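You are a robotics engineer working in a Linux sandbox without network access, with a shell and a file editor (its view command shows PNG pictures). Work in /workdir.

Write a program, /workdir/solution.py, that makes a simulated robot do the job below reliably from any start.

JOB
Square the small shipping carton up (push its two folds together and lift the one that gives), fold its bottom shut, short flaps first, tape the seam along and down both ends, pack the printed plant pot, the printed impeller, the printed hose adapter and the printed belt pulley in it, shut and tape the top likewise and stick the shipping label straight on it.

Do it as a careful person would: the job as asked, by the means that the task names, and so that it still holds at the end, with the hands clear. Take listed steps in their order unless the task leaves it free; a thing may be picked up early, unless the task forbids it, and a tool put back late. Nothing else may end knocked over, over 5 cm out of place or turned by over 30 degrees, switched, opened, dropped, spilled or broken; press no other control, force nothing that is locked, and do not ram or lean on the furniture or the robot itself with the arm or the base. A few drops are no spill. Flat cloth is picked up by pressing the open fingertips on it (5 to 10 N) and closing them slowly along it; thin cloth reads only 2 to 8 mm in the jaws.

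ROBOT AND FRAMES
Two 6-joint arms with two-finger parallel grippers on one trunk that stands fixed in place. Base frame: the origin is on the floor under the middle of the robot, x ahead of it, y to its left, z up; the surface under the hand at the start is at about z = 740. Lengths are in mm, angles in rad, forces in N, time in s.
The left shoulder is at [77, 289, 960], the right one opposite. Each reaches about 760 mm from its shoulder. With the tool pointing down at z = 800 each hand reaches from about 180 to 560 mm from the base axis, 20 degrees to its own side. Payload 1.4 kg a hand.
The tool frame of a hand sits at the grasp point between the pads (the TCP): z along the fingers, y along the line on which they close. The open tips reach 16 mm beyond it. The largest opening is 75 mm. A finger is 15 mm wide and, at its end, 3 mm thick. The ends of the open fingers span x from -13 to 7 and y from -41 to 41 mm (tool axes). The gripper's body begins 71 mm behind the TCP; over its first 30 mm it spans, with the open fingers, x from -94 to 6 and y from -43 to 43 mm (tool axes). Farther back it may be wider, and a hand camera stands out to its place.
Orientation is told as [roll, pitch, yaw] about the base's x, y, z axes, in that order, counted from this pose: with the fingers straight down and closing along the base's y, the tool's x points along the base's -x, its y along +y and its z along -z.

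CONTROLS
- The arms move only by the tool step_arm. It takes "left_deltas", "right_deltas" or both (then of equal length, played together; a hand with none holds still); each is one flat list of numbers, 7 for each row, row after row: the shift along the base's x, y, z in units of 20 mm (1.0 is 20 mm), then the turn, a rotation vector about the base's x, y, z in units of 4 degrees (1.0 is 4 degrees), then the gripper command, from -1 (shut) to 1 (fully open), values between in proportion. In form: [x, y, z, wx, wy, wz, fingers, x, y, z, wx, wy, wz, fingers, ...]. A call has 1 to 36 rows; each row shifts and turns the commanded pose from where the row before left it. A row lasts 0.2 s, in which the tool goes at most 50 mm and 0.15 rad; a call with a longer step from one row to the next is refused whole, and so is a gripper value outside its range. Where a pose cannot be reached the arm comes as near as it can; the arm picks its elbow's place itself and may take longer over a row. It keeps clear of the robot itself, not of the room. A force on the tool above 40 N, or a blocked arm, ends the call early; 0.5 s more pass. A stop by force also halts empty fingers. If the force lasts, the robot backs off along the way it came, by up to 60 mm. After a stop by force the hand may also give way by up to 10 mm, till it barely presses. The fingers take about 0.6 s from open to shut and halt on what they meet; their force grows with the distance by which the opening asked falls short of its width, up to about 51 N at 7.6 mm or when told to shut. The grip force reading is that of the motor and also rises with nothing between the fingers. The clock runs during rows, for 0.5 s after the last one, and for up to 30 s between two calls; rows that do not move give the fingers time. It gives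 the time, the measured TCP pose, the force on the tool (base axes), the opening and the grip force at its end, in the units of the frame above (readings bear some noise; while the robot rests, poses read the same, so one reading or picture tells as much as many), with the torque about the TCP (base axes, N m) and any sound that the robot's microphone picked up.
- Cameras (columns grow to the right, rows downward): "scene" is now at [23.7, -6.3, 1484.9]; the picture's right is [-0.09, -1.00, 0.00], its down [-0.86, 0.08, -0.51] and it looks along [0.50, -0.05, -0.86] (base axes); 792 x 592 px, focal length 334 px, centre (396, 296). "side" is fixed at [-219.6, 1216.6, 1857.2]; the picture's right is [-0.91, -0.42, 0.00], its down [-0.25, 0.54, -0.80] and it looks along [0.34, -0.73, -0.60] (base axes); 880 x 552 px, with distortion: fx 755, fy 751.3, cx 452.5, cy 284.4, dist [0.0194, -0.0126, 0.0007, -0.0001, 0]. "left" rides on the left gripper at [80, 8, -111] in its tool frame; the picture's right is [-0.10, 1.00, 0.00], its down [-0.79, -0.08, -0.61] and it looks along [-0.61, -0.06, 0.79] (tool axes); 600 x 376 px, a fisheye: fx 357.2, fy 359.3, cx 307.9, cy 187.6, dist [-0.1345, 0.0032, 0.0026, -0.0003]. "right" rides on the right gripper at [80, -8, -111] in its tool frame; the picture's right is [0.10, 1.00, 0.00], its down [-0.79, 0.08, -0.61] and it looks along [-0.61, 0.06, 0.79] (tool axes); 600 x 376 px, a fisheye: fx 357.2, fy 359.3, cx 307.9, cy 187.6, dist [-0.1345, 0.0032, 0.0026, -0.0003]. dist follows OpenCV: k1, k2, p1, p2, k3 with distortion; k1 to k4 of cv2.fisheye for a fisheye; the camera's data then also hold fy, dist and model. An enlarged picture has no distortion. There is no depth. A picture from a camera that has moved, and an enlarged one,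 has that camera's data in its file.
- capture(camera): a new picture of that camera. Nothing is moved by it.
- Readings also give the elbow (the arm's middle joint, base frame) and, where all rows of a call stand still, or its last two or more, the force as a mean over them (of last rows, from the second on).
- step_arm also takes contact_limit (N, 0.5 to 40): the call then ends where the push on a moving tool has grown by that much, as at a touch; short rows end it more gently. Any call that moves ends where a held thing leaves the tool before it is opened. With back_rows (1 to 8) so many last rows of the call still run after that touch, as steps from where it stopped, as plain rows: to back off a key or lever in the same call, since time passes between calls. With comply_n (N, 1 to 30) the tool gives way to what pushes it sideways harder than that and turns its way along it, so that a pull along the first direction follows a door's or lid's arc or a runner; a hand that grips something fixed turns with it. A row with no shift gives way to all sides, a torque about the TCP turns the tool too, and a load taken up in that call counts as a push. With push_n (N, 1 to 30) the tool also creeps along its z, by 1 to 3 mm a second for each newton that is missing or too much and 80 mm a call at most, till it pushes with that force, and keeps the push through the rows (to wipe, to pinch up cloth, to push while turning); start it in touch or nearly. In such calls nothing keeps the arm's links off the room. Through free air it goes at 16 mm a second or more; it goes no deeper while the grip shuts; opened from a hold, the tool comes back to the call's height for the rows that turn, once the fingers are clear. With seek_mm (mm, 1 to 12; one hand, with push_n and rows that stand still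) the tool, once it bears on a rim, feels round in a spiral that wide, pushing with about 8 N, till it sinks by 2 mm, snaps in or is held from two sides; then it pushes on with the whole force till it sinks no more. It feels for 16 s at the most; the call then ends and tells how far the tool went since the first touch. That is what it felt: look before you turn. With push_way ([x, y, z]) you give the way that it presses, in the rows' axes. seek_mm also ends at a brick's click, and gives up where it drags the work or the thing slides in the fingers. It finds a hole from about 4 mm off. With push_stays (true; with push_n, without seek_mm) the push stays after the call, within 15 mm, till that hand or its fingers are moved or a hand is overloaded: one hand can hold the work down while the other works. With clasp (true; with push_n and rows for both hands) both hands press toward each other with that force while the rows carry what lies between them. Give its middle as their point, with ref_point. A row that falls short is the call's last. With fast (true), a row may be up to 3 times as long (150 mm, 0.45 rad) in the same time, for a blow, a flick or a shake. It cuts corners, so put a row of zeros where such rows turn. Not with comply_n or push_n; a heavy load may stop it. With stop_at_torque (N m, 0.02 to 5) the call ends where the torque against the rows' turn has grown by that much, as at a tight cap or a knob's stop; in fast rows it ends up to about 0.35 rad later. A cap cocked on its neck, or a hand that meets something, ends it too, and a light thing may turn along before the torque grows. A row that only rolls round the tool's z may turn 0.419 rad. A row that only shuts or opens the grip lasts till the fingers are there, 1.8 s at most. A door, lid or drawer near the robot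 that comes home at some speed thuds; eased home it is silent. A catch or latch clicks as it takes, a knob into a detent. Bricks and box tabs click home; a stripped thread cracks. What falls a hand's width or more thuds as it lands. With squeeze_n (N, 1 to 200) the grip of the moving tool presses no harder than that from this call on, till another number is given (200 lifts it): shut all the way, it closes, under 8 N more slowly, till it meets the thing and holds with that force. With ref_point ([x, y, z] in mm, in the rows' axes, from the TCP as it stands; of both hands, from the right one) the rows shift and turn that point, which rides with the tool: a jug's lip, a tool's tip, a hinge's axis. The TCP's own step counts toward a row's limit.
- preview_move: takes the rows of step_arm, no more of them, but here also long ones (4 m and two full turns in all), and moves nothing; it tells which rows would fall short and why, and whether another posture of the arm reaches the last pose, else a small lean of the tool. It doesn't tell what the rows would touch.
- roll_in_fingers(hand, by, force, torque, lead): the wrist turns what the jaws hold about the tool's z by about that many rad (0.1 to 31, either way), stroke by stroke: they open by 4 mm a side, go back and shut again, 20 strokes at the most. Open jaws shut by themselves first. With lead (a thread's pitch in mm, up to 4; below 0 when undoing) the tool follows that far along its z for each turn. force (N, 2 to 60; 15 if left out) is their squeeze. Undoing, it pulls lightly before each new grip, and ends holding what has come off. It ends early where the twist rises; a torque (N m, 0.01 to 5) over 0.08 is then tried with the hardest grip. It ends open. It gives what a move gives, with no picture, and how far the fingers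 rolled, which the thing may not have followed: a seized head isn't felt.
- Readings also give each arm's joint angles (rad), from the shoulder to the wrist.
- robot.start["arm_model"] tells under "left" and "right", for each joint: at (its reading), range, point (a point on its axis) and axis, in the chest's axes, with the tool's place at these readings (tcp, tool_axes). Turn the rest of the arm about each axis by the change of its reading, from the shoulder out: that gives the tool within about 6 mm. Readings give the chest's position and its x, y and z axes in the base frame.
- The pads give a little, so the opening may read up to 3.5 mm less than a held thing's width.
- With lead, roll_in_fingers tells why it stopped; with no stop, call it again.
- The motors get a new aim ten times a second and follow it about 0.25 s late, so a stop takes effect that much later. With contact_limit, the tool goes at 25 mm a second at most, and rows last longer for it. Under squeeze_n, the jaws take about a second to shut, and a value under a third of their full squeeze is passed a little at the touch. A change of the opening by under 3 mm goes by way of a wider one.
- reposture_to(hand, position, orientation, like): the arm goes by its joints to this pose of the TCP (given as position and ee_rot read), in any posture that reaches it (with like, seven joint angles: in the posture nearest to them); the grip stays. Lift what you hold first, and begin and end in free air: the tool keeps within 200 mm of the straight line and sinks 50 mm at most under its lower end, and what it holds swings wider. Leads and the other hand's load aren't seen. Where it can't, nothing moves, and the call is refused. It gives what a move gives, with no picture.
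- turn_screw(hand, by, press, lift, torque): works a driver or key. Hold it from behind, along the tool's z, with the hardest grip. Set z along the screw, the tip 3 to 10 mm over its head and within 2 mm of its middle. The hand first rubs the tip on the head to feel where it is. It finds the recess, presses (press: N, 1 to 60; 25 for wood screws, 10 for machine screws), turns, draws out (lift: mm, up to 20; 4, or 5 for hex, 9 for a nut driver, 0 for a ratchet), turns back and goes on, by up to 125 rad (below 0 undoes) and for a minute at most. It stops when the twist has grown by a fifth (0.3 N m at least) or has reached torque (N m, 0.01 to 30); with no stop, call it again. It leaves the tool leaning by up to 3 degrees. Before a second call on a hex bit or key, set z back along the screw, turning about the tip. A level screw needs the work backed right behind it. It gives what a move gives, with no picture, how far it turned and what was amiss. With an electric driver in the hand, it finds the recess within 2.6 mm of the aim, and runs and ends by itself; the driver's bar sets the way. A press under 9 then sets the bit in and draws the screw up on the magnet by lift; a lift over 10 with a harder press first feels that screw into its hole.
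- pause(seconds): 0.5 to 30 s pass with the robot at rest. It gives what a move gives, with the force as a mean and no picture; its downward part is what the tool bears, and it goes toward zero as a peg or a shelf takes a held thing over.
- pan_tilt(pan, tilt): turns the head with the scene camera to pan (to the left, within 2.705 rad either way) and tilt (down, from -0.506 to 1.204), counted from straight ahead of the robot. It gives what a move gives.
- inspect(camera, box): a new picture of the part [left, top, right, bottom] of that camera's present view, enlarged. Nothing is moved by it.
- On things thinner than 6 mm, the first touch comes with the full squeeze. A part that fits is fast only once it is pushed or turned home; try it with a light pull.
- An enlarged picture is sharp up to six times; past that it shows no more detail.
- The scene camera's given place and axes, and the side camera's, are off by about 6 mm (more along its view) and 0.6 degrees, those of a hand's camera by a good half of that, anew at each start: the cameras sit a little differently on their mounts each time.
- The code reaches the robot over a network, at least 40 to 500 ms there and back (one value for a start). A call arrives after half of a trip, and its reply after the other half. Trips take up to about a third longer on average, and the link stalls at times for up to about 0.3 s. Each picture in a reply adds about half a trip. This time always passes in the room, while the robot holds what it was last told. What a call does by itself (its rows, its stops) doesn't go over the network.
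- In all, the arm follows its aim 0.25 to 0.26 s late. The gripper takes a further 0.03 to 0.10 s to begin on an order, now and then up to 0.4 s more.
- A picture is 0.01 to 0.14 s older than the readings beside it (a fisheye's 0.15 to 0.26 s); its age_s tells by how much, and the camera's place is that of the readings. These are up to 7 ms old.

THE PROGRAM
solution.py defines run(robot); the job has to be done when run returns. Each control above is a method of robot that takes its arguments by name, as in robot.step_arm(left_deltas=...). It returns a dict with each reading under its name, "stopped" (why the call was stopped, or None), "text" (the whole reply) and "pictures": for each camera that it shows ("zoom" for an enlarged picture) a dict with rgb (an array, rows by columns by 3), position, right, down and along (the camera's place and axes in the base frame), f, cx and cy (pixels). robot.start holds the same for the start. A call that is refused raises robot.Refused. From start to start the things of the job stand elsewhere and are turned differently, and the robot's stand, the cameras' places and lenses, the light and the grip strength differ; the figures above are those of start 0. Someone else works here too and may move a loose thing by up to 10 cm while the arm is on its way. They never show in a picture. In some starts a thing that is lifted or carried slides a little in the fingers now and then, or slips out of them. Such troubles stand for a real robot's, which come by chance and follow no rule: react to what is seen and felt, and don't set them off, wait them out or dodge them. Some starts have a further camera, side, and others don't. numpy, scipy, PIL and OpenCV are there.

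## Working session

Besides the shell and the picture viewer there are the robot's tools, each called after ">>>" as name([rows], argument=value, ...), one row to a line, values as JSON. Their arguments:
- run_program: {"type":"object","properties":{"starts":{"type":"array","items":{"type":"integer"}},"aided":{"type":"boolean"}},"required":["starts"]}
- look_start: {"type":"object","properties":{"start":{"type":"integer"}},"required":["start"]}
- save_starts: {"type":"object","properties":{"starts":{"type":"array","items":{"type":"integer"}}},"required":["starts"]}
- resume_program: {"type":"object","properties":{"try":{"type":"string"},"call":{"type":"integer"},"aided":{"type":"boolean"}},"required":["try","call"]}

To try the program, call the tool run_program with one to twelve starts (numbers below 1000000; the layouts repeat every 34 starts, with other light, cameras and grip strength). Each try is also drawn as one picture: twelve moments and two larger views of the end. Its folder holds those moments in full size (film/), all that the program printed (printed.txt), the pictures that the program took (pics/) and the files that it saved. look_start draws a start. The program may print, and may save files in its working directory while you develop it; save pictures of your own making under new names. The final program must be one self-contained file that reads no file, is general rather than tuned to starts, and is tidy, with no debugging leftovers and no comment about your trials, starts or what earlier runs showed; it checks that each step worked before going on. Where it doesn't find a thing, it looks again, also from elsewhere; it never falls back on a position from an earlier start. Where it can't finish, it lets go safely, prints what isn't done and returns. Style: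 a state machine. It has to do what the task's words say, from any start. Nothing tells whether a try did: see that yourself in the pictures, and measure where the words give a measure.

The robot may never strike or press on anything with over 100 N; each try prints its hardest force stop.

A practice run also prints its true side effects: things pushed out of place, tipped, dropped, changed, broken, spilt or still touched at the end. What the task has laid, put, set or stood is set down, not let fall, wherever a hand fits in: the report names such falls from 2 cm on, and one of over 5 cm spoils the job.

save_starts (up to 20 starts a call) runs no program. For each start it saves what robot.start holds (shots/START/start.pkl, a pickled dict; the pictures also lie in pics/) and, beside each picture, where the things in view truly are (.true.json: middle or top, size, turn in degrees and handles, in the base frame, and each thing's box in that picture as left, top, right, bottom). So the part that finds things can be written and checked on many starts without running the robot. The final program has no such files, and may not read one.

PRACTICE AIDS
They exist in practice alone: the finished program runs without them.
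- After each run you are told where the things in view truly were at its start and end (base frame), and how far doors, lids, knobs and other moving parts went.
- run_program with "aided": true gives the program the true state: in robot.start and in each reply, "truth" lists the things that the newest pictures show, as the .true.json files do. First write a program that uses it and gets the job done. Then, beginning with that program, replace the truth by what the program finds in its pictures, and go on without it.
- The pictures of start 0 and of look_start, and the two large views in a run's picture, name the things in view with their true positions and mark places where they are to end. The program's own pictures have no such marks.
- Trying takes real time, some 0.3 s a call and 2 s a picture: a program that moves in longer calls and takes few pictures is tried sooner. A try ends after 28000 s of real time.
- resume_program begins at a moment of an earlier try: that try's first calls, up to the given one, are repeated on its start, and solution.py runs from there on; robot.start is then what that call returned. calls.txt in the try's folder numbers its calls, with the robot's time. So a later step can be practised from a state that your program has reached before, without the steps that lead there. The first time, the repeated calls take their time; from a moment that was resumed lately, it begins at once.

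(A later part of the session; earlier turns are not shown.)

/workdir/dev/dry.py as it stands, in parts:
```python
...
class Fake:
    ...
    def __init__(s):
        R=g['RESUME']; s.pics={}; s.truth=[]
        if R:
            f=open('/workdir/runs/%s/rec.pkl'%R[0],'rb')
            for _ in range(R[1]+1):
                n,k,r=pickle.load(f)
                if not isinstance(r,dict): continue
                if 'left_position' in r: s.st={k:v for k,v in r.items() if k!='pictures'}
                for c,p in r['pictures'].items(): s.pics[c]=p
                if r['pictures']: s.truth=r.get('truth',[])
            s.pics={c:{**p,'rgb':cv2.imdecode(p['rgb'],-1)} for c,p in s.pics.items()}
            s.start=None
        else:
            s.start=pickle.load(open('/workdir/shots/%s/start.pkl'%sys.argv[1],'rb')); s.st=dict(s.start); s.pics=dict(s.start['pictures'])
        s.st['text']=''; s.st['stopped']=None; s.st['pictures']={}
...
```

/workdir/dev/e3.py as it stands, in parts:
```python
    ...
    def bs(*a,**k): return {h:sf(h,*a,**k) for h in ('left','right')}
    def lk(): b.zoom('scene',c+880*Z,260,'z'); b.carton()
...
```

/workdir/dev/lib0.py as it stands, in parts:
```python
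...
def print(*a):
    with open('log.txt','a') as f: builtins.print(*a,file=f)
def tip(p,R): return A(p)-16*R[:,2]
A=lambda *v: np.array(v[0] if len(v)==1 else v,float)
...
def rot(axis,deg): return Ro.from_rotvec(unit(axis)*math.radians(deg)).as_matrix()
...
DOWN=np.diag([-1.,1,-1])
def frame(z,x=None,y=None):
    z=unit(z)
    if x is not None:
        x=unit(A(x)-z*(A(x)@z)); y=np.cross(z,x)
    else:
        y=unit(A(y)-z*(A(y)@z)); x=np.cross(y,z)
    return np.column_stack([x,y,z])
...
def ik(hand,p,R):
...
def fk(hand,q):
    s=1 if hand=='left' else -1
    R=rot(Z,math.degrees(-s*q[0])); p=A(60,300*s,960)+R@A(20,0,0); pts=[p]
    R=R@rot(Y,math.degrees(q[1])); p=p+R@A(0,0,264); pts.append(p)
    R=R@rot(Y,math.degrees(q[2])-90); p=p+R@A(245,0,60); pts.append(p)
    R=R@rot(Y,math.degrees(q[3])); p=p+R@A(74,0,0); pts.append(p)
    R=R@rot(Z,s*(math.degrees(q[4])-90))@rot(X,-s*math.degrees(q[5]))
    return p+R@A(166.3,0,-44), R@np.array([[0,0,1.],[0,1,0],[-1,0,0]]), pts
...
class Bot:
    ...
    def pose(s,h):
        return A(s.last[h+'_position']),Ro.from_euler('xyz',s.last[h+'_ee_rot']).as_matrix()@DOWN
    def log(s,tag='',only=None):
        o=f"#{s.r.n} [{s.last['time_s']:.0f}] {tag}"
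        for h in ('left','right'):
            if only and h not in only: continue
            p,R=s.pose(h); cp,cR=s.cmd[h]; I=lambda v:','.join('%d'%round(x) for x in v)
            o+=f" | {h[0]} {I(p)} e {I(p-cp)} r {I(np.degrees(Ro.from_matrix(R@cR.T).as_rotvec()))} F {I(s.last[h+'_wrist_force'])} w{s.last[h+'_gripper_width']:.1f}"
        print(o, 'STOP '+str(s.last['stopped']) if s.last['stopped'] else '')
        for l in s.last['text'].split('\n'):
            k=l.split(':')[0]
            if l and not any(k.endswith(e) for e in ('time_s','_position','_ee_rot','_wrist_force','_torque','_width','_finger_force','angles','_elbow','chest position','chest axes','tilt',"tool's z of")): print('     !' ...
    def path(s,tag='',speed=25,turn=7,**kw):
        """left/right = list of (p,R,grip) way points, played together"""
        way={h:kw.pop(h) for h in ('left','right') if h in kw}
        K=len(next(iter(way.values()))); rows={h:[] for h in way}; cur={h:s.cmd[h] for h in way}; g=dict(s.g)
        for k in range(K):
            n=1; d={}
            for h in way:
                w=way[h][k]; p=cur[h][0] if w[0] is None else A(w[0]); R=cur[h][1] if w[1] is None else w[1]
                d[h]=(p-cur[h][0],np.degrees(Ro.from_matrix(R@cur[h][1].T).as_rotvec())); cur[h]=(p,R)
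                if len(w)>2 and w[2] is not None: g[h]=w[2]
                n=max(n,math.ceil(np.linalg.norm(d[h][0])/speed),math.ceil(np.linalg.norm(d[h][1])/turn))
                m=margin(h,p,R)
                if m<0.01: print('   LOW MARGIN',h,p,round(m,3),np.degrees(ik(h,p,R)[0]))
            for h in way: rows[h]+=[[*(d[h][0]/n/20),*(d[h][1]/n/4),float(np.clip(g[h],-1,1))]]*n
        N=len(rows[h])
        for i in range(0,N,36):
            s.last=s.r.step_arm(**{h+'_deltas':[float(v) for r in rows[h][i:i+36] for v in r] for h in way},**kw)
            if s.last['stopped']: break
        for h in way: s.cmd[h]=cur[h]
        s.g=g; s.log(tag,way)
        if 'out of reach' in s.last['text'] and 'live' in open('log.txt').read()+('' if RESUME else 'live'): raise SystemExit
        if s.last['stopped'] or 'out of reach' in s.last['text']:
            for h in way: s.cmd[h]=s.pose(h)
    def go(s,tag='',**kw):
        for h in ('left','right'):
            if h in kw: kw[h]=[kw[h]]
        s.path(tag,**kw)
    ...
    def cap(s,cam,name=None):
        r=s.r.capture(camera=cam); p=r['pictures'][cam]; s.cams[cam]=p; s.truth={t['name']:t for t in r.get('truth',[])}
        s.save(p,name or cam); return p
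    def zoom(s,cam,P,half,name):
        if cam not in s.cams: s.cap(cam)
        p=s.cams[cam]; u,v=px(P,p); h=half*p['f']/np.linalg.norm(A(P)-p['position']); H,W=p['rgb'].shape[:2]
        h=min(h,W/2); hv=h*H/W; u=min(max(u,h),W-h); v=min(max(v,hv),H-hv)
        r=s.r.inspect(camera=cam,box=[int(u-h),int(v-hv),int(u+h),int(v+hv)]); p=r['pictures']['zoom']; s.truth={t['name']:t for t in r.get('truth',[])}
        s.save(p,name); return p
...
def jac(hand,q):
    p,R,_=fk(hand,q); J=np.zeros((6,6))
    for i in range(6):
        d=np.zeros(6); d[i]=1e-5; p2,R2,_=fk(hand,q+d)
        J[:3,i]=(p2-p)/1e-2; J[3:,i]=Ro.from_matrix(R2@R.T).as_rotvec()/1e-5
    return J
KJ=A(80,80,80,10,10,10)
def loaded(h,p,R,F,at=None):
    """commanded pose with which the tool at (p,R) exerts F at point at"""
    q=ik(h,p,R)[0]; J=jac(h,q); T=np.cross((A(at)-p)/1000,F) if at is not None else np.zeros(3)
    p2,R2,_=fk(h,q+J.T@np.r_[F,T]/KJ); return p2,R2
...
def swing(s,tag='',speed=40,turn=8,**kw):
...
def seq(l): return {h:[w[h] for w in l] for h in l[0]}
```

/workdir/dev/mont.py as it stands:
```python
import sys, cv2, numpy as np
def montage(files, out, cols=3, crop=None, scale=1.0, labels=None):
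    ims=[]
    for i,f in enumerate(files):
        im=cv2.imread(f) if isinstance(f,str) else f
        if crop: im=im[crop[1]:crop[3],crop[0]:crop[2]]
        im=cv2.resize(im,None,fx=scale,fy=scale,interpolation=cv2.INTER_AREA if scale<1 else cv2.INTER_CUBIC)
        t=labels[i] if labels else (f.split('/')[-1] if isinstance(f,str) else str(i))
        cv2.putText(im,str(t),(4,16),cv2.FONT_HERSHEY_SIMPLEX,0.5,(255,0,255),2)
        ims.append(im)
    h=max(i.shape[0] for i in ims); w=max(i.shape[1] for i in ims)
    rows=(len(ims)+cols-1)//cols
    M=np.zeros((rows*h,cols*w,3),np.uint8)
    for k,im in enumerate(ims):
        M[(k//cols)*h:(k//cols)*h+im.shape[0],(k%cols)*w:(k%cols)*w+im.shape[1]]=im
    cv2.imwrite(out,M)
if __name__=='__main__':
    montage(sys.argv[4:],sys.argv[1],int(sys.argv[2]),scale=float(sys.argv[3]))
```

View /workdir/view/a.png

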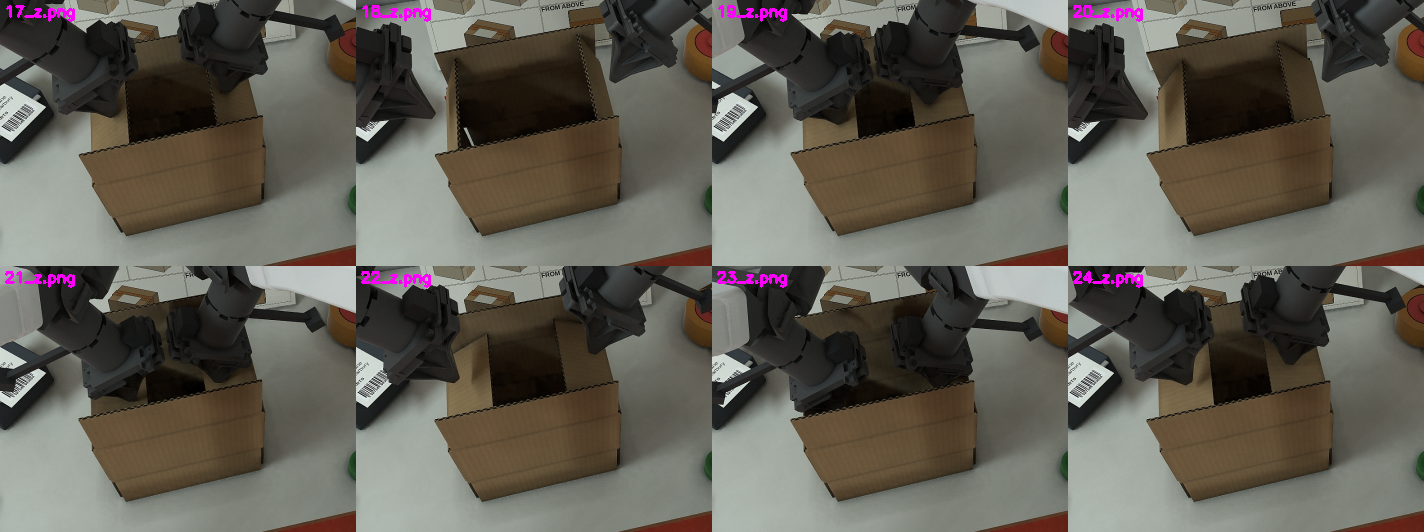

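```bash
cd /workdir; cat >> dev/lib0.py <<'E'
def loads(h,p,R,*Fs):
    q=ik(h,p,R)[0]; J=jac(h,q); W=sum(np.r_[F,np.cross((A(at)-p)/1000,F)] for F,at in Fs)
    p0=fk(h,q)[0]; p2,R2,_=fk(h,q+J.T@W/KJ); return p2+p-p0,R2
E
cp dev/e3.py dev/e4.py; cat >> dev/e4.py <<'E'
    b.path('up',**seq([bs(30,gap=40,F=0,tilt=45)]))
    t=-u; n=v; H=921
    def lf(h,ang,r=55,gap=0,F=3,tilt=55):
        sg=1 if h=='left' else -1; o=sg*n; a=math.radians(ang); d=math.cos(a)*Z-math.sin(a)*o; m=math.cos(a)*o+math.sin(a)*Z
        R=frame(-math.cos(math.radians(tilt))*Z-math.sin(math.radians(tilt))*sg*t,x=-Z)
        P=c+76*o+917*Z+r*d+(5+gap)*m+10*sg*t
        return loaded(h,tip(P,R),R,-F*m,P)+(-1,)
    def bl(*a,**k): return {h:lf(h,*a,**k) for h in ('left','right')}
    b.swing('pre',**seq([bl(0,r=110,gap=30,F=0),bl(0,gap=30,F=0)])); lk()
    b.path('fold',**seq([bl(a,F=min(5,1+a/15)) for a in range(0,46,15)]),speed=8); lk()
    b.path('fold',**seq([bl(a,F=5) for a in (60,75,90,100)]),speed=8); lk()
    b.path('back',**seq([bl(a,F=0) for a in (75,60,45,30)]+[bl(30,r=100,gap=20,F=0)]),speed=15); lk()
    b.swing('away',right=(A(230,-430,1000),DOWN,1))
    RH=frame(-math.cos(math.radians(45))*Z-math.sin(math.radians(45))*t,x=-Z)
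    def hold(z,F,g): P=c+30*t+z*Z; return loaded('left',tip(P,RH),RH,-F*Z,P)+(g,)
    b.path('hold',left=[hold(1010,0,1),hold(965,0,1)]); lk()
    b.path('hold',left=[hold(950,4,.8),hold(935,8,.5),hold(H+2,14,.3)],speed=8); lk()
    b.cap('scene'); g=b.truth['red tape gun']; print(g)
    O=A(*g['centre'][:2],769); Rg=rot(Z,g['yaw'])
    def grasp(al,flip,gx): return A(gx,-17,-4),frame(A(math.sin(math.radians(al)),0,-math.cos(math.radians(al))),y=(0,-1 if flip else 1,0))
    def at(O,Rg,G,g=None): return O+Rg@G[0],Rg@G[1],g
    G=grasp(0,0,-80)
    b.swing('over',right=at(O+110*Z,Rg,G,.5))
    b.go('down',right=at(O,Rg,G),speed=15); b.cap('right')
    b.go('grip',right=(None,None,-1))
    b.go('lift',right=at(O+50*Z,Rg,G),speed=10); b.zoom('scene',O,260,'z'); print(b.truth.get('red tape gun'))
    O=A(490,-350,769); Rg=rot(Z,-85)
    b.go('turn',right=at(O+50*Z,Rg,G))
    b.go('set',right=at(O,Rg,G),speed=6)
    b.go('open',right=(None,None,.5))
    b.go('up',right=at(O+110*Z,Rg,G))
    b.swing('away',right=(A(230,-430,1000),DOWN,1))
    b.zoom('scene',O,260,'z'); g=b.truth['red tape gun']; print(g); O=A(*g['centre'][:2],769); Rg=rot(Z,g['yaw'])
    G=grasp(10,1,-42)
    b.swing('over',right=at(O+110*Z,Rg,G,.5))
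    b.go('down',right=at(O,Rg,G),speed=15); b.cap('right')
    b.go('grip',right=(None,None,-1))
    b.go('lift',right=at(O+110*Z,Rg,G),speed=12); b.zoom('scene',O,260,'z'); print(b.truth.get('red tape gun'))
    def gun(s,h,lam,d=0):
        l=math.radians(lam); gx=-math.cos(l)*Z-math.sin(l)*t; gy=-math.cos(l)*t+math.sin(l)*Z
        Rg=np.column_stack([gx,gy,np.cross(gx,gy)]); return c+s*t+(H+h)*Z+d*n-Rg@A(142,-51,0),Rg
    b.swing('raise',right=at(*gun(-180,0,-15),G)); b.zoom('scene',c+1000*Z-150*t,300,'z'); print(b.truth.get('red tape gun'),gun(-180,0,-15)[0]); b.cap('side'); b.cap('right')
E
./mk e4 015 63
```

```text
('015_start8',63)
20:53:49
==== live from call 63
   LOW MARGIN left [ 527.2   28.5 1034.3] 0.0 [ 19.1  58.2  13.8  81.6  39.8 -57.1]
   DRY margin left -0.01
#65 [135] pre 
Traceback (most recent call last):
  File "solution.py", line 290, in run
    try: _run(_Rec(robot,RESUME))
         ~~~~^^^^^^^^^^^^^^^^^^^^
  File "solution.py", line 231, in run
    b.cap('scene'); g=b.truth['red tape gun']; print(g)
                      ~~~~~~~^^^^^^^^^^^^^^^^
KeyError: 'red tape gun'


last: #76 [154] hold | l 391,76,877 e 3,-1,0 r
```

```bash
cd /workdir; python3 - <<'E'
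s=open('dev/dry.py').read()
s=s.replace("if r['pictures']: s.truth=r.get('truth',[])","if r['pictures']: s.truth=list({t['name']:t for t in s.truth+r.get('truth',[])}.values())")
open('dev/dry.py','w').write(s)
s=open('dev/e4.py').read()
s=s.replace("def lf(h,ang,r=55,gap=0,F=3,tilt=55)","def lf(h,ang,r=55,gap=0,F=3,tilt=60)").replace("bl(0,r=110,gap=30,F=0),bl(0,gap=30,F=0)","bl(0,r=100,gap=20,F=0,tilt=70),bl(0,gap=20,F=0)")
s=s.replace("b.cap('scene'); g=b.truth['red tape gun']; print(g)","b.cap('scene'); g=b.truth.get('red tape gun',dict(centre=[555,-353],yaw=-5)); print(g)")
s=s.replace("g=b.truth['red tape gun']; print(g); O","g=b.truth.get('red tape gun',dict(centre=O,yaw=-85)); print(g); O")
open('dev/e4.py','w').write(s)
E
./mk e4 015 63
```

```text
('015_start8',63)
20:54:04
==== live from call 63
{'name': 'red tape gun', 'centre': [555.0, -354.0, 769.0], 'size': [307.0, 125.0, 58.0], 'yaw': -5.0, 'tilt': 0, 'foot_top_z': [740.0, 798.0], 'handles': [[460.0, -363.0, 769.0]]}
#79 [156] over 
{'name': 'red tape gun', 'centre': [555.0, -354.0, 769.0], 'size': [307.0, 125.0, 58.0], 'yaw': -5.0, 'tilt': 0, 'foot_top_z': [740.0, 798.0], 'handles': [[460.0, -363.0, 769.0]]}
#85 [164] turn 
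{'name': 'red tape gun', 'centre': [555.0, -354.0, 769.0], 'size': [307.0, 125.0, 58.0], 'yaw': -5.0, 'tilt': 0, 'foot_top_z': [740.0, 798.0], 'handles': [[460.0, -363.0, 769.0]]}
   LOW MARGIN right [ 511.7 -367.3  875. ] -1.012 [ -9.1  26.3  98.9  44.7  89.3 175.9]
   DRY margin right -1.03
#94 [198] over 
   LOW MARGIN right [ 511.7 -367.3  765. ] -1.012 [ -9.1  39.1 107.4  23.6  89.3 175.9]
   DRY margin right -1.03
#95 [200] down 
   LOW MARGIN right [ 511.7 -367.3  765. ] -1.012 [ -9.1  39.1 107.4  23.6  89.3 175.9]
   DRY margin right -1.03
#97 [201] grip 
   LOW MARGIN right [ 511.7 -367.3  875. ] -1.012 [ -9.1  26.3  98.9  44.7  89.3 175.9]
   DRY margin right -1.03
#98 [204] lift 
{'name': 'red tape gun', 'centre': [555.0, -354.0, 769.0], 'size': [307.0, 125.0, 58.0], 'yaw': -5.0, 'tilt': 0, 'foot_top_z': [740.0, 798.0], 'handles': [[460.0, -363.0, 769.0]]}
   DRY margin right -0.88
#103 [230] raise 
{'name': 'red tape gun', 'centre': [555.0, -354.0, 769.0], 'size': [307.0, 125.0, 58.0], 'yaw': -5.0, 'tilt': 0, 'foot_top_z': [740.0, 798.0], 'handles': [[460.0, -363.0, 769.0]]} [ 425.4 -263.9 1045.

last: #103 [230] raise | r 432,-255,1087 e 2,3
```

```bash
cd /workdir; python3 - <<'E'
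s=open('dev/e4.py').read()
s=s.replace("print(g); O=A(*g['centre'][:2],769); Rg=rot(Z,g['yaw'])\n    G=grasp(10","print(g); g=g if abs(g['yaw']+85)<30 else dict(centre=O,yaw=-85); O=A(*g['centre'][:2],769); Rg=rot(Z,g['yaw'])\n    G=grasp(10")
open('dev/e4.py','w').write(s)
E
./mk e4 015 63 | grep -v name
```

```text
('015_start8',63)
20:54:18
==== live from call 63
#79 [156] over 
#85 [164] turn 
#91 [175] over 
#97 [186] raise 

last: #97 [186] raise | r 432,-255,1087 e 2,3,
```

>>> resume_program(try="015_start8", call=63, aided=true)

```text
start 8: the program ran to its end; ended at 198 s after 37 calls; force stops 1, the hardest at 40 N; side effects: order gun is still touched; picture: runs/016_start8/film.png
truly, at the start (base frame, mm): small shipping carton middle [424.0, -26.0, 742.0], turned -79.0 degrees; printed plant pot middle [364.0, 359.0, 764.0], turned -7.0 degrees; small shipping carton inside top [380.0, -34.0, 818.0], turned -79.0 degrees; printed impeller middle [611.0, 130.0, 753.0], turned 91.0 degrees; printed hose adapter middle [311.0, -262.0, 759.0], turned 70.0 degrees; printed belt pulley middle [319.0, -412.0, 751.0], turned -21.0 degrees; shipping label middle [567.0, 278.0, 815.0], turned -43.0 degrees; small shipping carton back bottom flap middle [365.0, -190.0, 751.0], turned to 0.0 degrees (shut 90.0, open 0.0); cooling duct middle [355.0, 482.0, 750.0], turned -90.0 degrees; steel thumb nut middle [350.0, 600.0, 749.0], turned -90.0 degrees; small shipping carton back wall middle [452.0, -173.0, 751.0], turned to 178.0 degrees (shut 90.0, open 0.0); silicone heater cover middle [440.0, 470.0, 751.0], turned -90.0 degrees; small shipping carton front bottom flap middle [337.0, -43.0, 742.0], turned to 0.0 degrees (shut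 90.0, open 0.0); small shipping carton left bottom flap middle [334.0, -7.0, 748.0], turned to 0.0 degrees (shut 90.0, open 0.0); clogged nozzle middle [520.0, 484.0, 764.0], turned -90.0 degrees; small shipping carton back top flap middle [539.0, -157.0, 751.0], turned to 0.0 degrees (shut 90.0, open 0.0)
truly, at the end (base frame, mm): small shipping carton middle [386.0, -134.0, 866.0], turned -1.0 degrees; printed plant pot middle [364.0, 359.0, 764.0], turned -7.0 degrees; small shipping carton inside top [388.0, -57.0, 911.0], turned -1.0 degrees; printed impeller middle [611.0, 130.0, 753.0], turned 91.0 degrees; printed hose adapter middle [311.0, -262.0, 759.0], turned 70.0 degrees; printed belt pulley middle [319.0, -412.0, 751.0], turned -21.0 degrees; shipping label middle [567.0, 278.0, 815.0], turned -43.0 degrees; small shipping carton back wall middle [393.0, 20.0, 866.0], turned to 91.9 degrees (shut 90.0, open 0.0); red tape gun middle [411.0, -268.0, 1000.0], turned 117.0 degrees; small shipping carton back top flap middle [393.0, 18.0, 778.0], turned to 3.0 degrees (shut 90.0, open 0.0); small shipping carton back bottom flap middle [393.0, 19.0, 955.0], turned to 1.4 degrees (shut 90.0, open 0.0); small shipping carton front bottom flap middle [386.0, -133.0, 955.0], turned to 1.3 degrees (shut 90.0, open 0.0); small shipping carton left bottom flap middle [315.0, -57.0, 922.0], turned to 76.3 degrees (shut 90.0, open 0.0); small shipping carton left wall middle [278.0, -55.0, 866.0], turned to 88.1 degrees (shut 90.0, open 0.0); small shipping carton right bottom flap middle [465.0, -57.0, 923.0], turned to 75.2 degrees (shut 90.0, open 0.0); small shipping carton left top flap middle [278.0, -55.0, 782.0], turned to -0.0 degrees (shut 90.0, open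 0.0)
truly, parts that move: small shipping carton back bottom flap turns from 90 (shut) to 0 (open) degrees: 0 at the start, 0 to 11.5 on the way, 1.4 at the end; small shipping carton back wall turns from 90 (shut) to 0 (open) degrees: 178 at the start, 90 to 178 on the way, 91.9 at the end; small shipping carton front bottom flap turns from 90 (shut) to 0 (open) degrees: 0 at the start, 0 to 12.2 on the way, 1.3 at the end; small shipping carton left bottom flap turns from 90 (shut) to 0 (open) degrees: 0 at the start, 0 to 143.9 on the way, 76.3 at the end; small shipping carton back top flap turns from 90 (shut) to 0 (open) degrees: 0 at the start, 0 to 5.2 on the way, 3 at the end; small shipping carton right wall turns from 90 (shut) to 0 (open) degrees: 87.9 at the start, 87.4 to 90 on the way, 88.1 at the end; small shipping carton left wall turns from 90 (shut) to 0 (open) degrees: 87.9 at the start, 87.4 to 90 on the way, 88.1 at the end; small shipping carton right bottom flap turns from 90 (shut) to 0 (open) degrees: -0 at the start, -0 to 141.9 on the way, 75.2 at the end
```

```bash
cd /workdir; ./lg | sed "s/'name': 'red tape gun', //; s/'size.*'yaw/yaw/"; d=$(ls -d runs/* | tail -1); python3 dev/mont.py view/a.png 4 0.45 $(ls $d/*.png | grep -v film | tail -n +25)
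```

```text
runs/016_start8 20:56:29
   carton: =([344, 5, 866], -88, 90) bb=0.1 bw=92.6 fb=0 lb=76.6 lt=-0 lw=87.4 rb=75.5 rt=-0 rw=87.4
#64 [134] up | l 420,134,994 e 3,0,-1 r 0,0,0 F -2,-1,-1 w0.0 | r 426,-128,993 e 3,2,-2 r 0,0,0 F 4,1,0 w0.0 
#65 [137] pre | l 521,30,983 e 1,2,3 r 0,0,0 F -7,3,-2 w0.0 | r 318,-23,980 e -1,1,0 r 0,0,0 F -2,-1,-1 w0.0 
   carton: =([344, 5, 866], -88, 90) bb=0.1 bt=1.3 bw=92.6 fb=0 ft=0.1 lb=76.6 lw=87.4 rb=75.5 rw=87.4
#67 [141] fold | l 494,41,986 e 56,11,38 r -2,-15,3 F 15,4,7 w0.0 | r 368,-26,979 e -25,4,22 r 3,5,2 F -16,-7,8 w0.0 
   carton: =([355, -10, 866], -75, 90) bb=11.4 bt=2.3 bw=90.2 fb=12.2 ft=-1.5 lb=77.2 lw=89.8 rb=76.1 rw=89.8
#69 [144] fold | l 536,50,1002 e 101,12,106 r -5,-30,5 F 0,2,1 w0.0 | r 384,-14,969 e 0,19,75 r 10,-3,3 F 0,-1,3 w0.0 STOP stopped in row 11 (right hand): the force on the tool passed its limit at 40 N (the readings are from after the stop); the commanded pose
     ! stops so far: 1, the hardest at 40 N
     ! stopped in row 11 (right hand): the force on the tool passed its limit at 40 N (the readings are from after the stop); the commanded pose is now the measured one
   carton: =([393, -7, 866], -68, 90) bb=2.4 bt=5.2 bw=92.1 fb=2.5 ft=-4.7 lb=76.6 lw=87.9 rb=76 rw=87.9
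#71 [148] back | l 478,33,1008 e 11,6,-16 r 1,0,1 F 1,2,-3 w0.0 | r 346,-30,997 e -26,-7,-27 r -4,8,0 F -7,-2,-4 w0.0 
     ! stops so far: 1, the hardest at 40 N
   carton: =([337, -28, 898], -68, 94) bb=11.5 bt=2.7 bw=90 fb=9.8 ft=1.4 lb=76.6 lw=90 rb=76 rw=90
#73 [152] away | r 234,-433,989 e 4,-3,-11 r -1,2,0 F -3,1,-2 w75.0 
     ! stops so far: 1, the hardest at 40 N
#74 [154] hold | l 401,39,961 e -18,-5,-15 r 0,6,0 F 2,0,1 w75.0 
     ! stops so far: 1, the hardest at 40 N
   carton: =([386, -132, 866], -2, 90) bb=1.5 bt=3 bw=91.4 fb=1.3 lb=76.3 lw=88.6 rb=75.2 rt=0 rw=88.6
#76 [159] hold | l 370,72,864 e -19,-5,-14 r 0,6,1 F -10,2,0 w49.0 
     ! stops so far: 1, the hardest at 40 N
   carton: =([386, -134, 866], -1, 90) bb=1.4 bt=3 bw=91.9 lb=76.3 lt=-0 lw=88.1 rb=75.2 rt=0 rw=88.1
{'centre': [555, -353], 'yaw': -5}
#79 [162] over | r 474,-366,867 e 0,-4,-8 r -1,2,0 F -13,1,-2 w55.9 
     ! stops so far: 1, the hardest at 40 N
#80 [164] down | r 479,-367,761 e 5,-4,-4 r -1,2,0 F -2,0,3 w55.9 
     ! stops so far: 1, the hardest at 40 N
#82 [167] grip | r 478,-365,761 e 4,-2,-4 r 0,2,0 F -2,0,2 w21.8 
     ! left_mean force: [-1.27, 0.59, -0.1]
     ! right_mean force: [-2.98, 0.06, 2.76]
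     ! stops so far: 1, the hardest at 40 N
#83 [168] lift | r 462,-363,786 e -11,0,-29 r 0,6,0 F -3,0,-6 w21.8 
     ! stops so far: 1, the hardest at 40 N
{'centre': [540.0, -354.0, 787.0], yaw': -6.0, 'tilt': 4, 'foot_top_z': [747.0, 828.0], 'handles': [[445.0, -361.0, 794.0]]}
#85 [172] turn | r 461,-273,792 e -5,-1,-23 r 3,4,-1 F 11,-1,-7 w21.8 
     ! stops so far: 1, the hardest at 40 N
#86 [174] set | r 467,-274,762 e 1,-2,-3 r 2,2,0 F -3,-1,4 w21.8 
     ! stops so far: 1, the hardest at 40 N
#87 [176] open | r 466,-274,763 e 0,-2,-2 r 3,2,-1 F 1,0,-1 w55.8 
     ! left_mean force: [-1.26, 0.48, 0.32]
     ! right_mean force: [-0.3, -0.26, -0.07]
     ! stops so far: 1, the hardest at 40 N
#88 [178] up | r 468,-274,860 e 2,-2,-15 r 2,2,0 F 6,-1,-2 w55.8 
     ! stops so far: 1, the hardest at 40 N
#89 [182] away | r 236,-432,989 e 6,-2,-11 r -1,2,-1 F 4,0,1 w74.8 
     ! stops so far: 1, the hardest at 40 N
{'centre': array([ 490., -350.,  769.]), 'yaw': -85}
#91 [185] over | r 471,-313,864 e 2,-4,-11 r -2,-1,-1 F -10,-2,0 w55.8 
     ! stops so far: 1, the hardest at 40 N
#92 [188] down | r 475,-313,761 e 5,-3,-4 r -2,-1,-1 F -1,1,3 w55.6 
     ! stops so far: 1, the hardest at 40 N
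#94 [189] grip | r 475,-313,761 e 6,-4,-4 r -2,-1,-1 F 2,0,4 w21.9 
     ! left_mean force: [-0.89, 0.48, 0.2]
     ! right_mean force: [1.06, 0.71, 3.83]
     ! stops so far: 1, the hardest at 40 N
#95 [192] lift | r 465,-308,845 e -4,1,-30 r 0,1,0 F 2,0,-5 w21.9 
     ! stops so far: 1, the hardest at 40 N
{'centre': [484.0, -346.0, 850.0], yaw': -87.0, 'tilt': 3, 'foot_top_z': [813.0, 887.0], 'handles': [[462.0, -253.0, 854.0]]}
#97 [197] raise | r 425,-261,1044 e -5,-3,-46 r -1,9,0 F -1,1,-6 w21.9 
     ! stops so far: 1, the hardest at 40 N
{'centre': [411.0, -268.0, 1000.0], yaw': 117.0, 'tilt': 82, 'foot_top_z': [833.0, 1167.0], 'handles': [[424.0, -276.0, 1093.0]]} [ 425.4 -263.9 1045. ]
```

View /workdir/view/a.png

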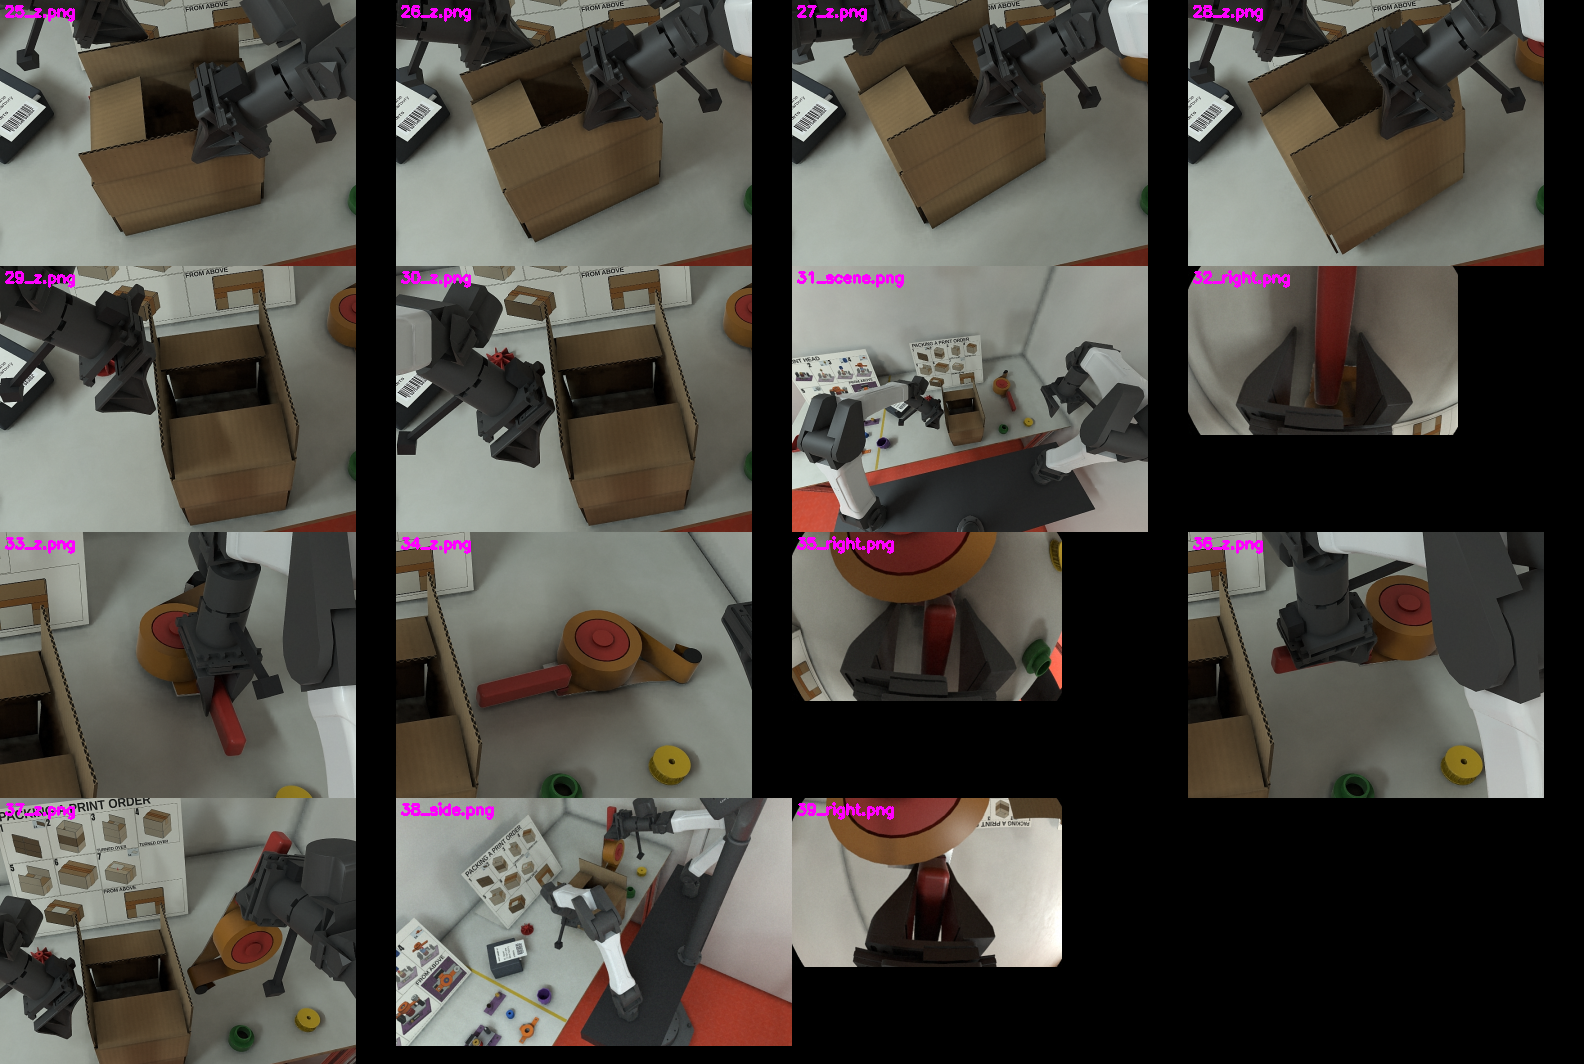

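```bash
cd /workdir; python3 - <<'E'
s=open('dev/lib0.py').read()
s=s.replace("""        if s.last['stopped'] or 'out of reach' in s.last['text']:
            for h in way: s.cmd[h]=s.pose(h)""","""        if s.last['stopped'] or 'out of reach' in s.last['text']:
            for h in way: s.cmd[h]=s.pose(h)
            if s.last['stopped'] and 'contact_limit' not in kw and not s.r._old: raise SystemExit""")
s=s.replace("'chest axes','tilt',","'chest axes','tilt','mean force','so far',")
open('dev/lib0.py','w').write(s)
s=open('dev/e4.py').read()
s=s.replace("""    b.path('up',**seq([bs(30,gap=40,F=0,tilt=45)]))
""","""    b.path('fold',**seq([bs(a,tilt=25) for a in range(75,151,15)]),speed=10); lk(); b.r.pause(seconds=15); lk()
    b.path('back',**seq([bs(a,F=0,tilt=25) for a in range(135,59,-15)]),speed=15); lk()
    b.path('fold',**seq([bs(a,r=48,F=4,tilt=min(25,8+(165-a)/3)) for a in range(75,166,15)]),speed=10); lk()
    b.path('back',**seq([bs(a,r=48,F=0,tilt=min(25,8+(165-a)/3)) for a in range(150,59,-15)]),speed=15); lk()
    b.path('up',**seq([bs(30,gap=40,F=0,tilt=45)]))
""")
s=s.replace("+10*sg*t\n","+0*sg*t\n")
s=s.replace("""for a in (60,75,90,100)]),speed=8); lk()
""","""for a in (60,75,90,100)]),speed=8); lk(); b.r.pause(seconds=10)
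""")
s=s[:s.index("    b.cap('scene'); g=b.truth.get('red")]
open('dev/e5.py','w').write(s)
E
./mk e5 015 63 | grep -v name
```

```text
('015_start8',63)
20:58:12
==== live from call 63

last: #87 [165] hold | l 391,76,877 e 3,-1,0 r
```

>>> resume_program(try="015_start8", call=63, aided=true)

```text
start 8: the program ran to its end; ended at 199 s after 25 calls; force stops 0; side effects: order box back bottom is still touched; picture: runs/017_start8/film.png
truly, at the start (base frame, mm): small shipping carton middle [424.0, -26.0, 742.0], turned -79.0 degrees; printed plant pot middle [364.0, 359.0, 764.0], turned -7.0 degrees; small shipping carton inside top [380.0, -34.0, 818.0], turned -79.0 degrees; printed impeller middle [611.0, 130.0, 753.0], turned 91.0 degrees; printed hose adapter middle [311.0, -262.0, 759.0], turned 70.0 degrees; printed belt pulley middle [319.0, -412.0, 751.0], turned -21.0 degrees; shipping label middle [567.0, 278.0, 815.0], turned -43.0 degrees; small shipping carton back bottom flap middle [365.0, -190.0, 751.0], turned to 0.0 degrees (shut 90.0, open 0.0); cooling duct middle [355.0, 482.0, 750.0], turned -90.0 degrees; steel thumb nut middle [350.0, 600.0, 749.0], turned -90.0 degrees; small shipping carton back wall middle [452.0, -173.0, 751.0], turned to 178.0 degrees (shut 90.0, open 0.0); silicone heater cover middle [440.0, 470.0, 751.0], turned -90.0 degrees; small shipping carton front bottom flap middle [337.0, -43.0, 742.0], turned to 0.0 degrees (shut 90.0, open 0.0); small shipping carton left bottom flap middle [334.0, -7.0, 748.0], turned to 0.0 degrees (shut 90.0, open 0.0); clogged nozzle middle [520.0, 484.0, 764.0], turned -90.0 degrees; small shipping carton back top flap middle [539.0, -157.0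, 751.0], turned to 0.0 degrees (shut 90.0, open 0.0)
truly, at the end (base frame, mm): small shipping carton middle [314.0, -9.0, 867.0], turned -78.0 degrees; printed plant pot middle [364.0, 359.0, 764.0], turned -7.0 degrees; small shipping carton inside top [390.0, 6.0, 911.0], turned -78.0 degrees; printed impeller middle [611.0, 130.0, 753.0], turned 91.0 degrees; printed hose adapter middle [311.0, -262.0, 759.0], turned 70.0 degrees; printed belt pulley middle [319.0, -412.0, 751.0], turned -21.0 degrees; shipping label middle [567.0, 278.0, 815.0], turned -43.0 degrees; small shipping carton back bottom flap middle [450.0, 14.0, 951.0], turned to 26.8 degrees (shut 90.0, open 0.0); small shipping carton left bottom flap middle [375.0, 76.0, 909.0], turned to 97.3 degrees (shut 90.0, open 0.0); small shipping carton back wall middle [466.0, 17.0, 866.0], turned to 91.9 degrees (shut 90.0, open 0.0); small shipping carton front bottom flap middle [345.0, -3.0, 941.0], turned to 53.0 degrees (shut 90.0, open 0.0); small shipping carton left wall middle [368.0, 114.0, 867.0], turned to 88.1 degrees (shut 90.0, open 0.0); small shipping carton right bottom flap middle [406.0, -68.0, 909.0], turned to 96.9 degrees (shut 90.0, open 0.0); small shipping carton back top flap middle [462.0, 16.0, 777.0], turned to 5.2 degrees (shut 90.0, open 0.0); small shipping carton right wall middle [413.0, -106.0, 867.0], turned to 88.1 degrees (shut 90.0, open 0.0); small shipping carton left top flap middle [367.0, 113.0, 782.0], turned to -0.0 degrees (shut 90.0, open 0.0)
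truly, parts that move: small shipping carton back bottom flap turns from 90 (shut) to 0 (open) degrees: 0 at the start, 0 to 37.1 on the way, 26.8 at the end; small shipping carton back wall turns from 90 (shut) to 0 (open) degrees: 178 at the start, 91.9 to 178 on the way, 91.9 at the end; small shipping carton front bottom flap turns from 90 (shut) to 0 (open) degrees: 0 at the start, 0 to 90.5 on the way, 53 at the end; small shipping carton left bottom flap turns from 90 (shut) to 0 (open) degrees: 0 at the start, 0 to 172 on the way, 97.3 at the end; small shipping carton back top flap turns from 90 (shut) to 0 (open) degrees: 0 at the start, -0.9 to 5.2 on the way, 5.2 at the end; small shipping carton right bottom flap turns from 90 (shut) to 0 (open) degrees: 75.5 at the start, 75.5 to 171.6 on the way, 96.9 at the end; small shipping carton right wall turns from 90 (shut) to 0 (open) degrees: 87.4 at the start, 87.4 to 88.1 on the way, 88.1 at the end; small shipping carton left wall turns from 90 (shut) to 0 (open) degrees: 87.4 at the start, 87.4 to 88.1 on the way, 88.1 at the end
```

```bash
cd /workdir; ./lg | sed "s/'name': 'red tape gun', //; s/'size.*'yaw/yaw/"; d=$(ls -d runs/* | tail -1); python3 dev/mont.py view/a.png 4 0.45 $(ls $d/*.png | grep -v film | tail -n +28)
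```

```text
runs/017_start8 21:00:05
==== live from call 63
   carton: =([344, 5, 866], -88, 90) bb=0.1 bw=92.6 fb=0 lb=76.6 lt=-0 lw=87.4 rb=75.5 rt=-0 rw=87.4
#64 [136] fold | l 419,79,885 e 4,-14,7 r -3,-1,-1 F -2,-2,1 w0.0 | r 426,-73,885 e 6,16,6 r 3,-1,1 F 2,4,2 w0.0 
   carton: =([344, 5, 866], -88, 90) bb=0.1 bw=92.5 fb=0 lb=146.9 lt=-0 lw=87.4 rb=146.2 rt=-0 rw=87.4
   carton: =([344, 5, 866], -88, 90) bb=0.1 bw=92.6 fb=0 lb=147.5 lt=-0 lw=87.4 rb=146.9 rt=-0 rw=87.4
#68 [155] back | l 417,72,957 e -1,-1,-3 r 0,1,0 F 9,-5,2 w0.0 | r 421,-65,955 e 0,4,-5 r 0,1,0 F 1,0,-1 w0.0 
   carton: =([344, 5, 866], -88, 90) bb=0.1 bw=92.6 fb=0 lb=89.6 lt=-0 lw=87.4 rb=89.1 rt=-0 rw=87.4
#70 [160] fold | l 416,100,886 e 5,-18,5 r -4,-1,-1 F -8,4,-1 w0.0 | r 422,-93,885 e 6,21,4 r 5,-1,1 F 0,3,1 w0.0 
   carton: =([344, 6, 867], -88, 90) bb=0.1 bw=92.6 fb=0 lb=172 lt=-0 lw=87.4 rb=171.6 rt=-0 rw=87.4
#72 [162] back | l 417,78,954 e -1,0,-3 r 0,0,0 F -5,1,-3 w0.0 | r 423,-73,953 e 2,2,-4 r 0,0,0 F -2,0,-3 w0.0 
   carton: =([344, 5, 866], -89, 90) bb=0.1 bw=92.6 fb=0 lb=97.4 lt=-0 lw=87.4 rb=97 rt=-0 rw=87.4
#74 [164] up | l 419,134,994 e 2,-1,-1 r 0,0,0 F 3,-1,1 w0.0 | r 426,-128,992 e 3,3,-3 r 0,0,0 F -4,1,-3 w0.0 
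#75 [166] pre | l 520,19,982 e 0,1,2 r -1,0,0 F -14,4,-4 w0.0 | r 320,-13,978 e 1,1,-2 r 0,0,0 F -1,-2,3 w0.0 
   carton: =([344, 5, 866], -89, 90) bb=0.1 bt=1.2 bw=92.6 fb=0 ft=0.1 lb=97.4 lw=87.4 rb=97 rw=87.4
#77 [170] fold | l 480,22,979 e 42,3,31 r -3,-12,2 F 8,1,6 w0.0 | r 368,-12,972 e -24,8,15 r 3,5,3 F -9,-3,6 w0.0 
   carton: =([348, -3, 866], -80, 90) bb=24.3 bt=1.4 bw=92.6 fb=25.4 ft=-0.3 lb=97.4 lw=87.4 rb=96.9 rw=87.4
#79 [174] fold | l 478,21,961 e 42,-8,67 r -6,-13,1 F 4,2,15 w0.0 | r 393,-2,933 e 10,21,39 r 8,-4,3 F 1,-1,9 w0.0 
   carton: =([346, -3, 866], -80, 90) bb=36.8 bt=0.4 bw=92.6 fb=90.5 ft=0.6 lb=97.4 lw=87.4 rb=96.9 rw=87.4
#82 [188] back | l 468,18,1017 e 2,1,-7 r 0,0,0 F -5,1,-5 w0.0 | r 373,-11,1020 e 1,2,-5 r 0,0,0 F -1,0,-3 w0.0 
   carton: =([323, -7, 866], -80, 90) bb=19.5 bt=-0.8 bw=92.6 fb=53.2 ft=1.7 lb=97.3 lw=87.4 rb=96.9 rw=87.4
#84 [192] away | r 233,-427,999 e 3,3,-1 r 0,0,0 F -3,2,-3 w75.0 
#85 [194] hold | l 421,43,976 e 3,0,0 r 0,0,0 F 8,-3,4 w75.0 
   carton: =([322, -7, 866], -80, 90) bb=19.5 bt=-0.9 bw=92.6 fb=53.2 lb=97.3 lt=-0 lw=87.4 rb=96.9 rw=87.4
#87 [198] hold | l 429,52,942 e 41,-25,65 r -9,-13,-1 F 0,0,17 w49.0 
   carton: =([314, -9, 867], -78, 90) bb=26.8 bt=5.2 bw=91.9 fb=53 lb=97.3 lt=-0 lw=88.1 rb=96.9 rw=88.1
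```

View /workdir/view/a.png

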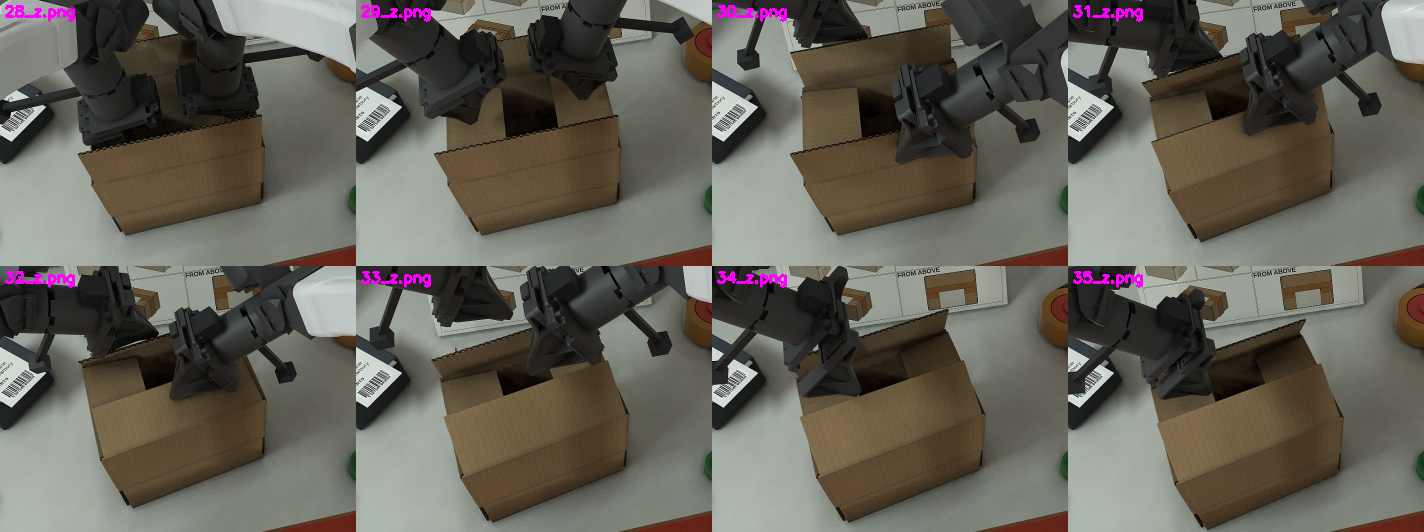

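```bash
cd /workdir; cat >> dev/lib0.py <<'E'
def compl(h,p,R,at):
    J=jac(h,ik(h,p,R)[0]); r=(A(at)-p)/1000
    Jp=J[:3]+np.cross(J[3:].T,r).T
    return Jp@np.diag(1/KJ)@Jp.T*1000
def force(b,h,at=None):
    """force that the tool exerts, from how far the joints are off their command"""
    p,R=b.pose(h); q=ik(h,p,R)[0]; qc=ik(h,*b.cmd[h])[0]; at=p+16*R[:,2] if at is None else at
    J=jac(h,q); Jp=J[:3]+np.cross(J[3:].T,(A(at)-p)/1000).T; w=A(1,.6,.6,4,4,4)
    return np.linalg.lstsq(Jp.T*w[:,None],KJ*(qc-q)*w,rcond=None)[0]
E
python3 - <<'E'
s=open('dev/e5.py').read()
i=s.index("    b.path('fold',**seq([bl(a,F=min(5")
s=s[:i]+'''    Fs={'left':8.,'right':8.}; a0=0
    b.go('touch',**bl(0,F=0,r=60),speed=8)
    for a1 in (15,35,55,75,90):
        b.path('fold',**seq([{h:lf(h,a,r=60,F=Fs[h]) for h in Fs} for a in np.linspace(a0,a1,3)[1:]]),speed=8); a0=a1; lk()
        for h in Fs:
            p,R,_=lf(h,a1,r=60,F=0); a=math.radians(a1); m=math.cos(a)*(n if h=='left' else -n)+math.sin(a)*Z
            d=(b.pose(h)[0]+16*b.pose(h)[1][:,2]-p-16*R[:,2]); Fs[h]=float(np.clip(Fs[h]+.7*(d@m)/(m@compl(h,p,R,p+16*R[:,2])@m),3,15)); print(h,d,force(b,h),Fs[h])
    b.go('press',**bl(92,r=60,F=13),speed=8); lk()
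    for k in range(4): b.r.pause(seconds=30)
    lk()
    b.path('back',**seq([bl(a,F=0) for a in (75,60,45)]+[bl(30,r=100,gap=20,F=0)]),speed=15); lk(); b.r.pause(seconds=20); lk()
'''
open('dev/e5.py','w').write(s)
E
./mk e5 017 76 | grep -v name
```

```text
('017_start8',76)
21:00:54
==== live from call 76
left [-50.9  -4.2 -14.5] [-0.4 -0.3 -1. ] 3.0
right [47.5 -9.   1.6] [-0.2 -0.6  0.2] 3.0
#80 [172] fold 
left [-18.    1.5 -10.6] [-0.2 -0.4 -1.1] 3.0
right [14.6 -4.4 -7.2] [-0.1 -0.5  0.2] 3.0
#82 [174] fold 
left [-15.1   4.4 -14.2] [-0.1 -0.5 -1.1] 3.0
right [  8.6  -5.9 -12.4] [-0.1 -0.5  0.2] 3.0
#84 [175] fold 
left [-10.3   6.8 -15.6] [-0.1 -0.5 -1.2] 3.0
right [  1.5  -6.4 -16.3] [-0.1 -0.4  0.2] 3.0
#86 [177] fold 
left [ -5.7   8.  -14.9] [-0.1 -0.6 -1.2] 3.0
right [ -4.2  -6.4 -17.9] [-0.1 -0.4  0.1] 3.0
#88 [179] press 

last: #95 [182] back | l 467,18,1026 e 0,1,2 r
```

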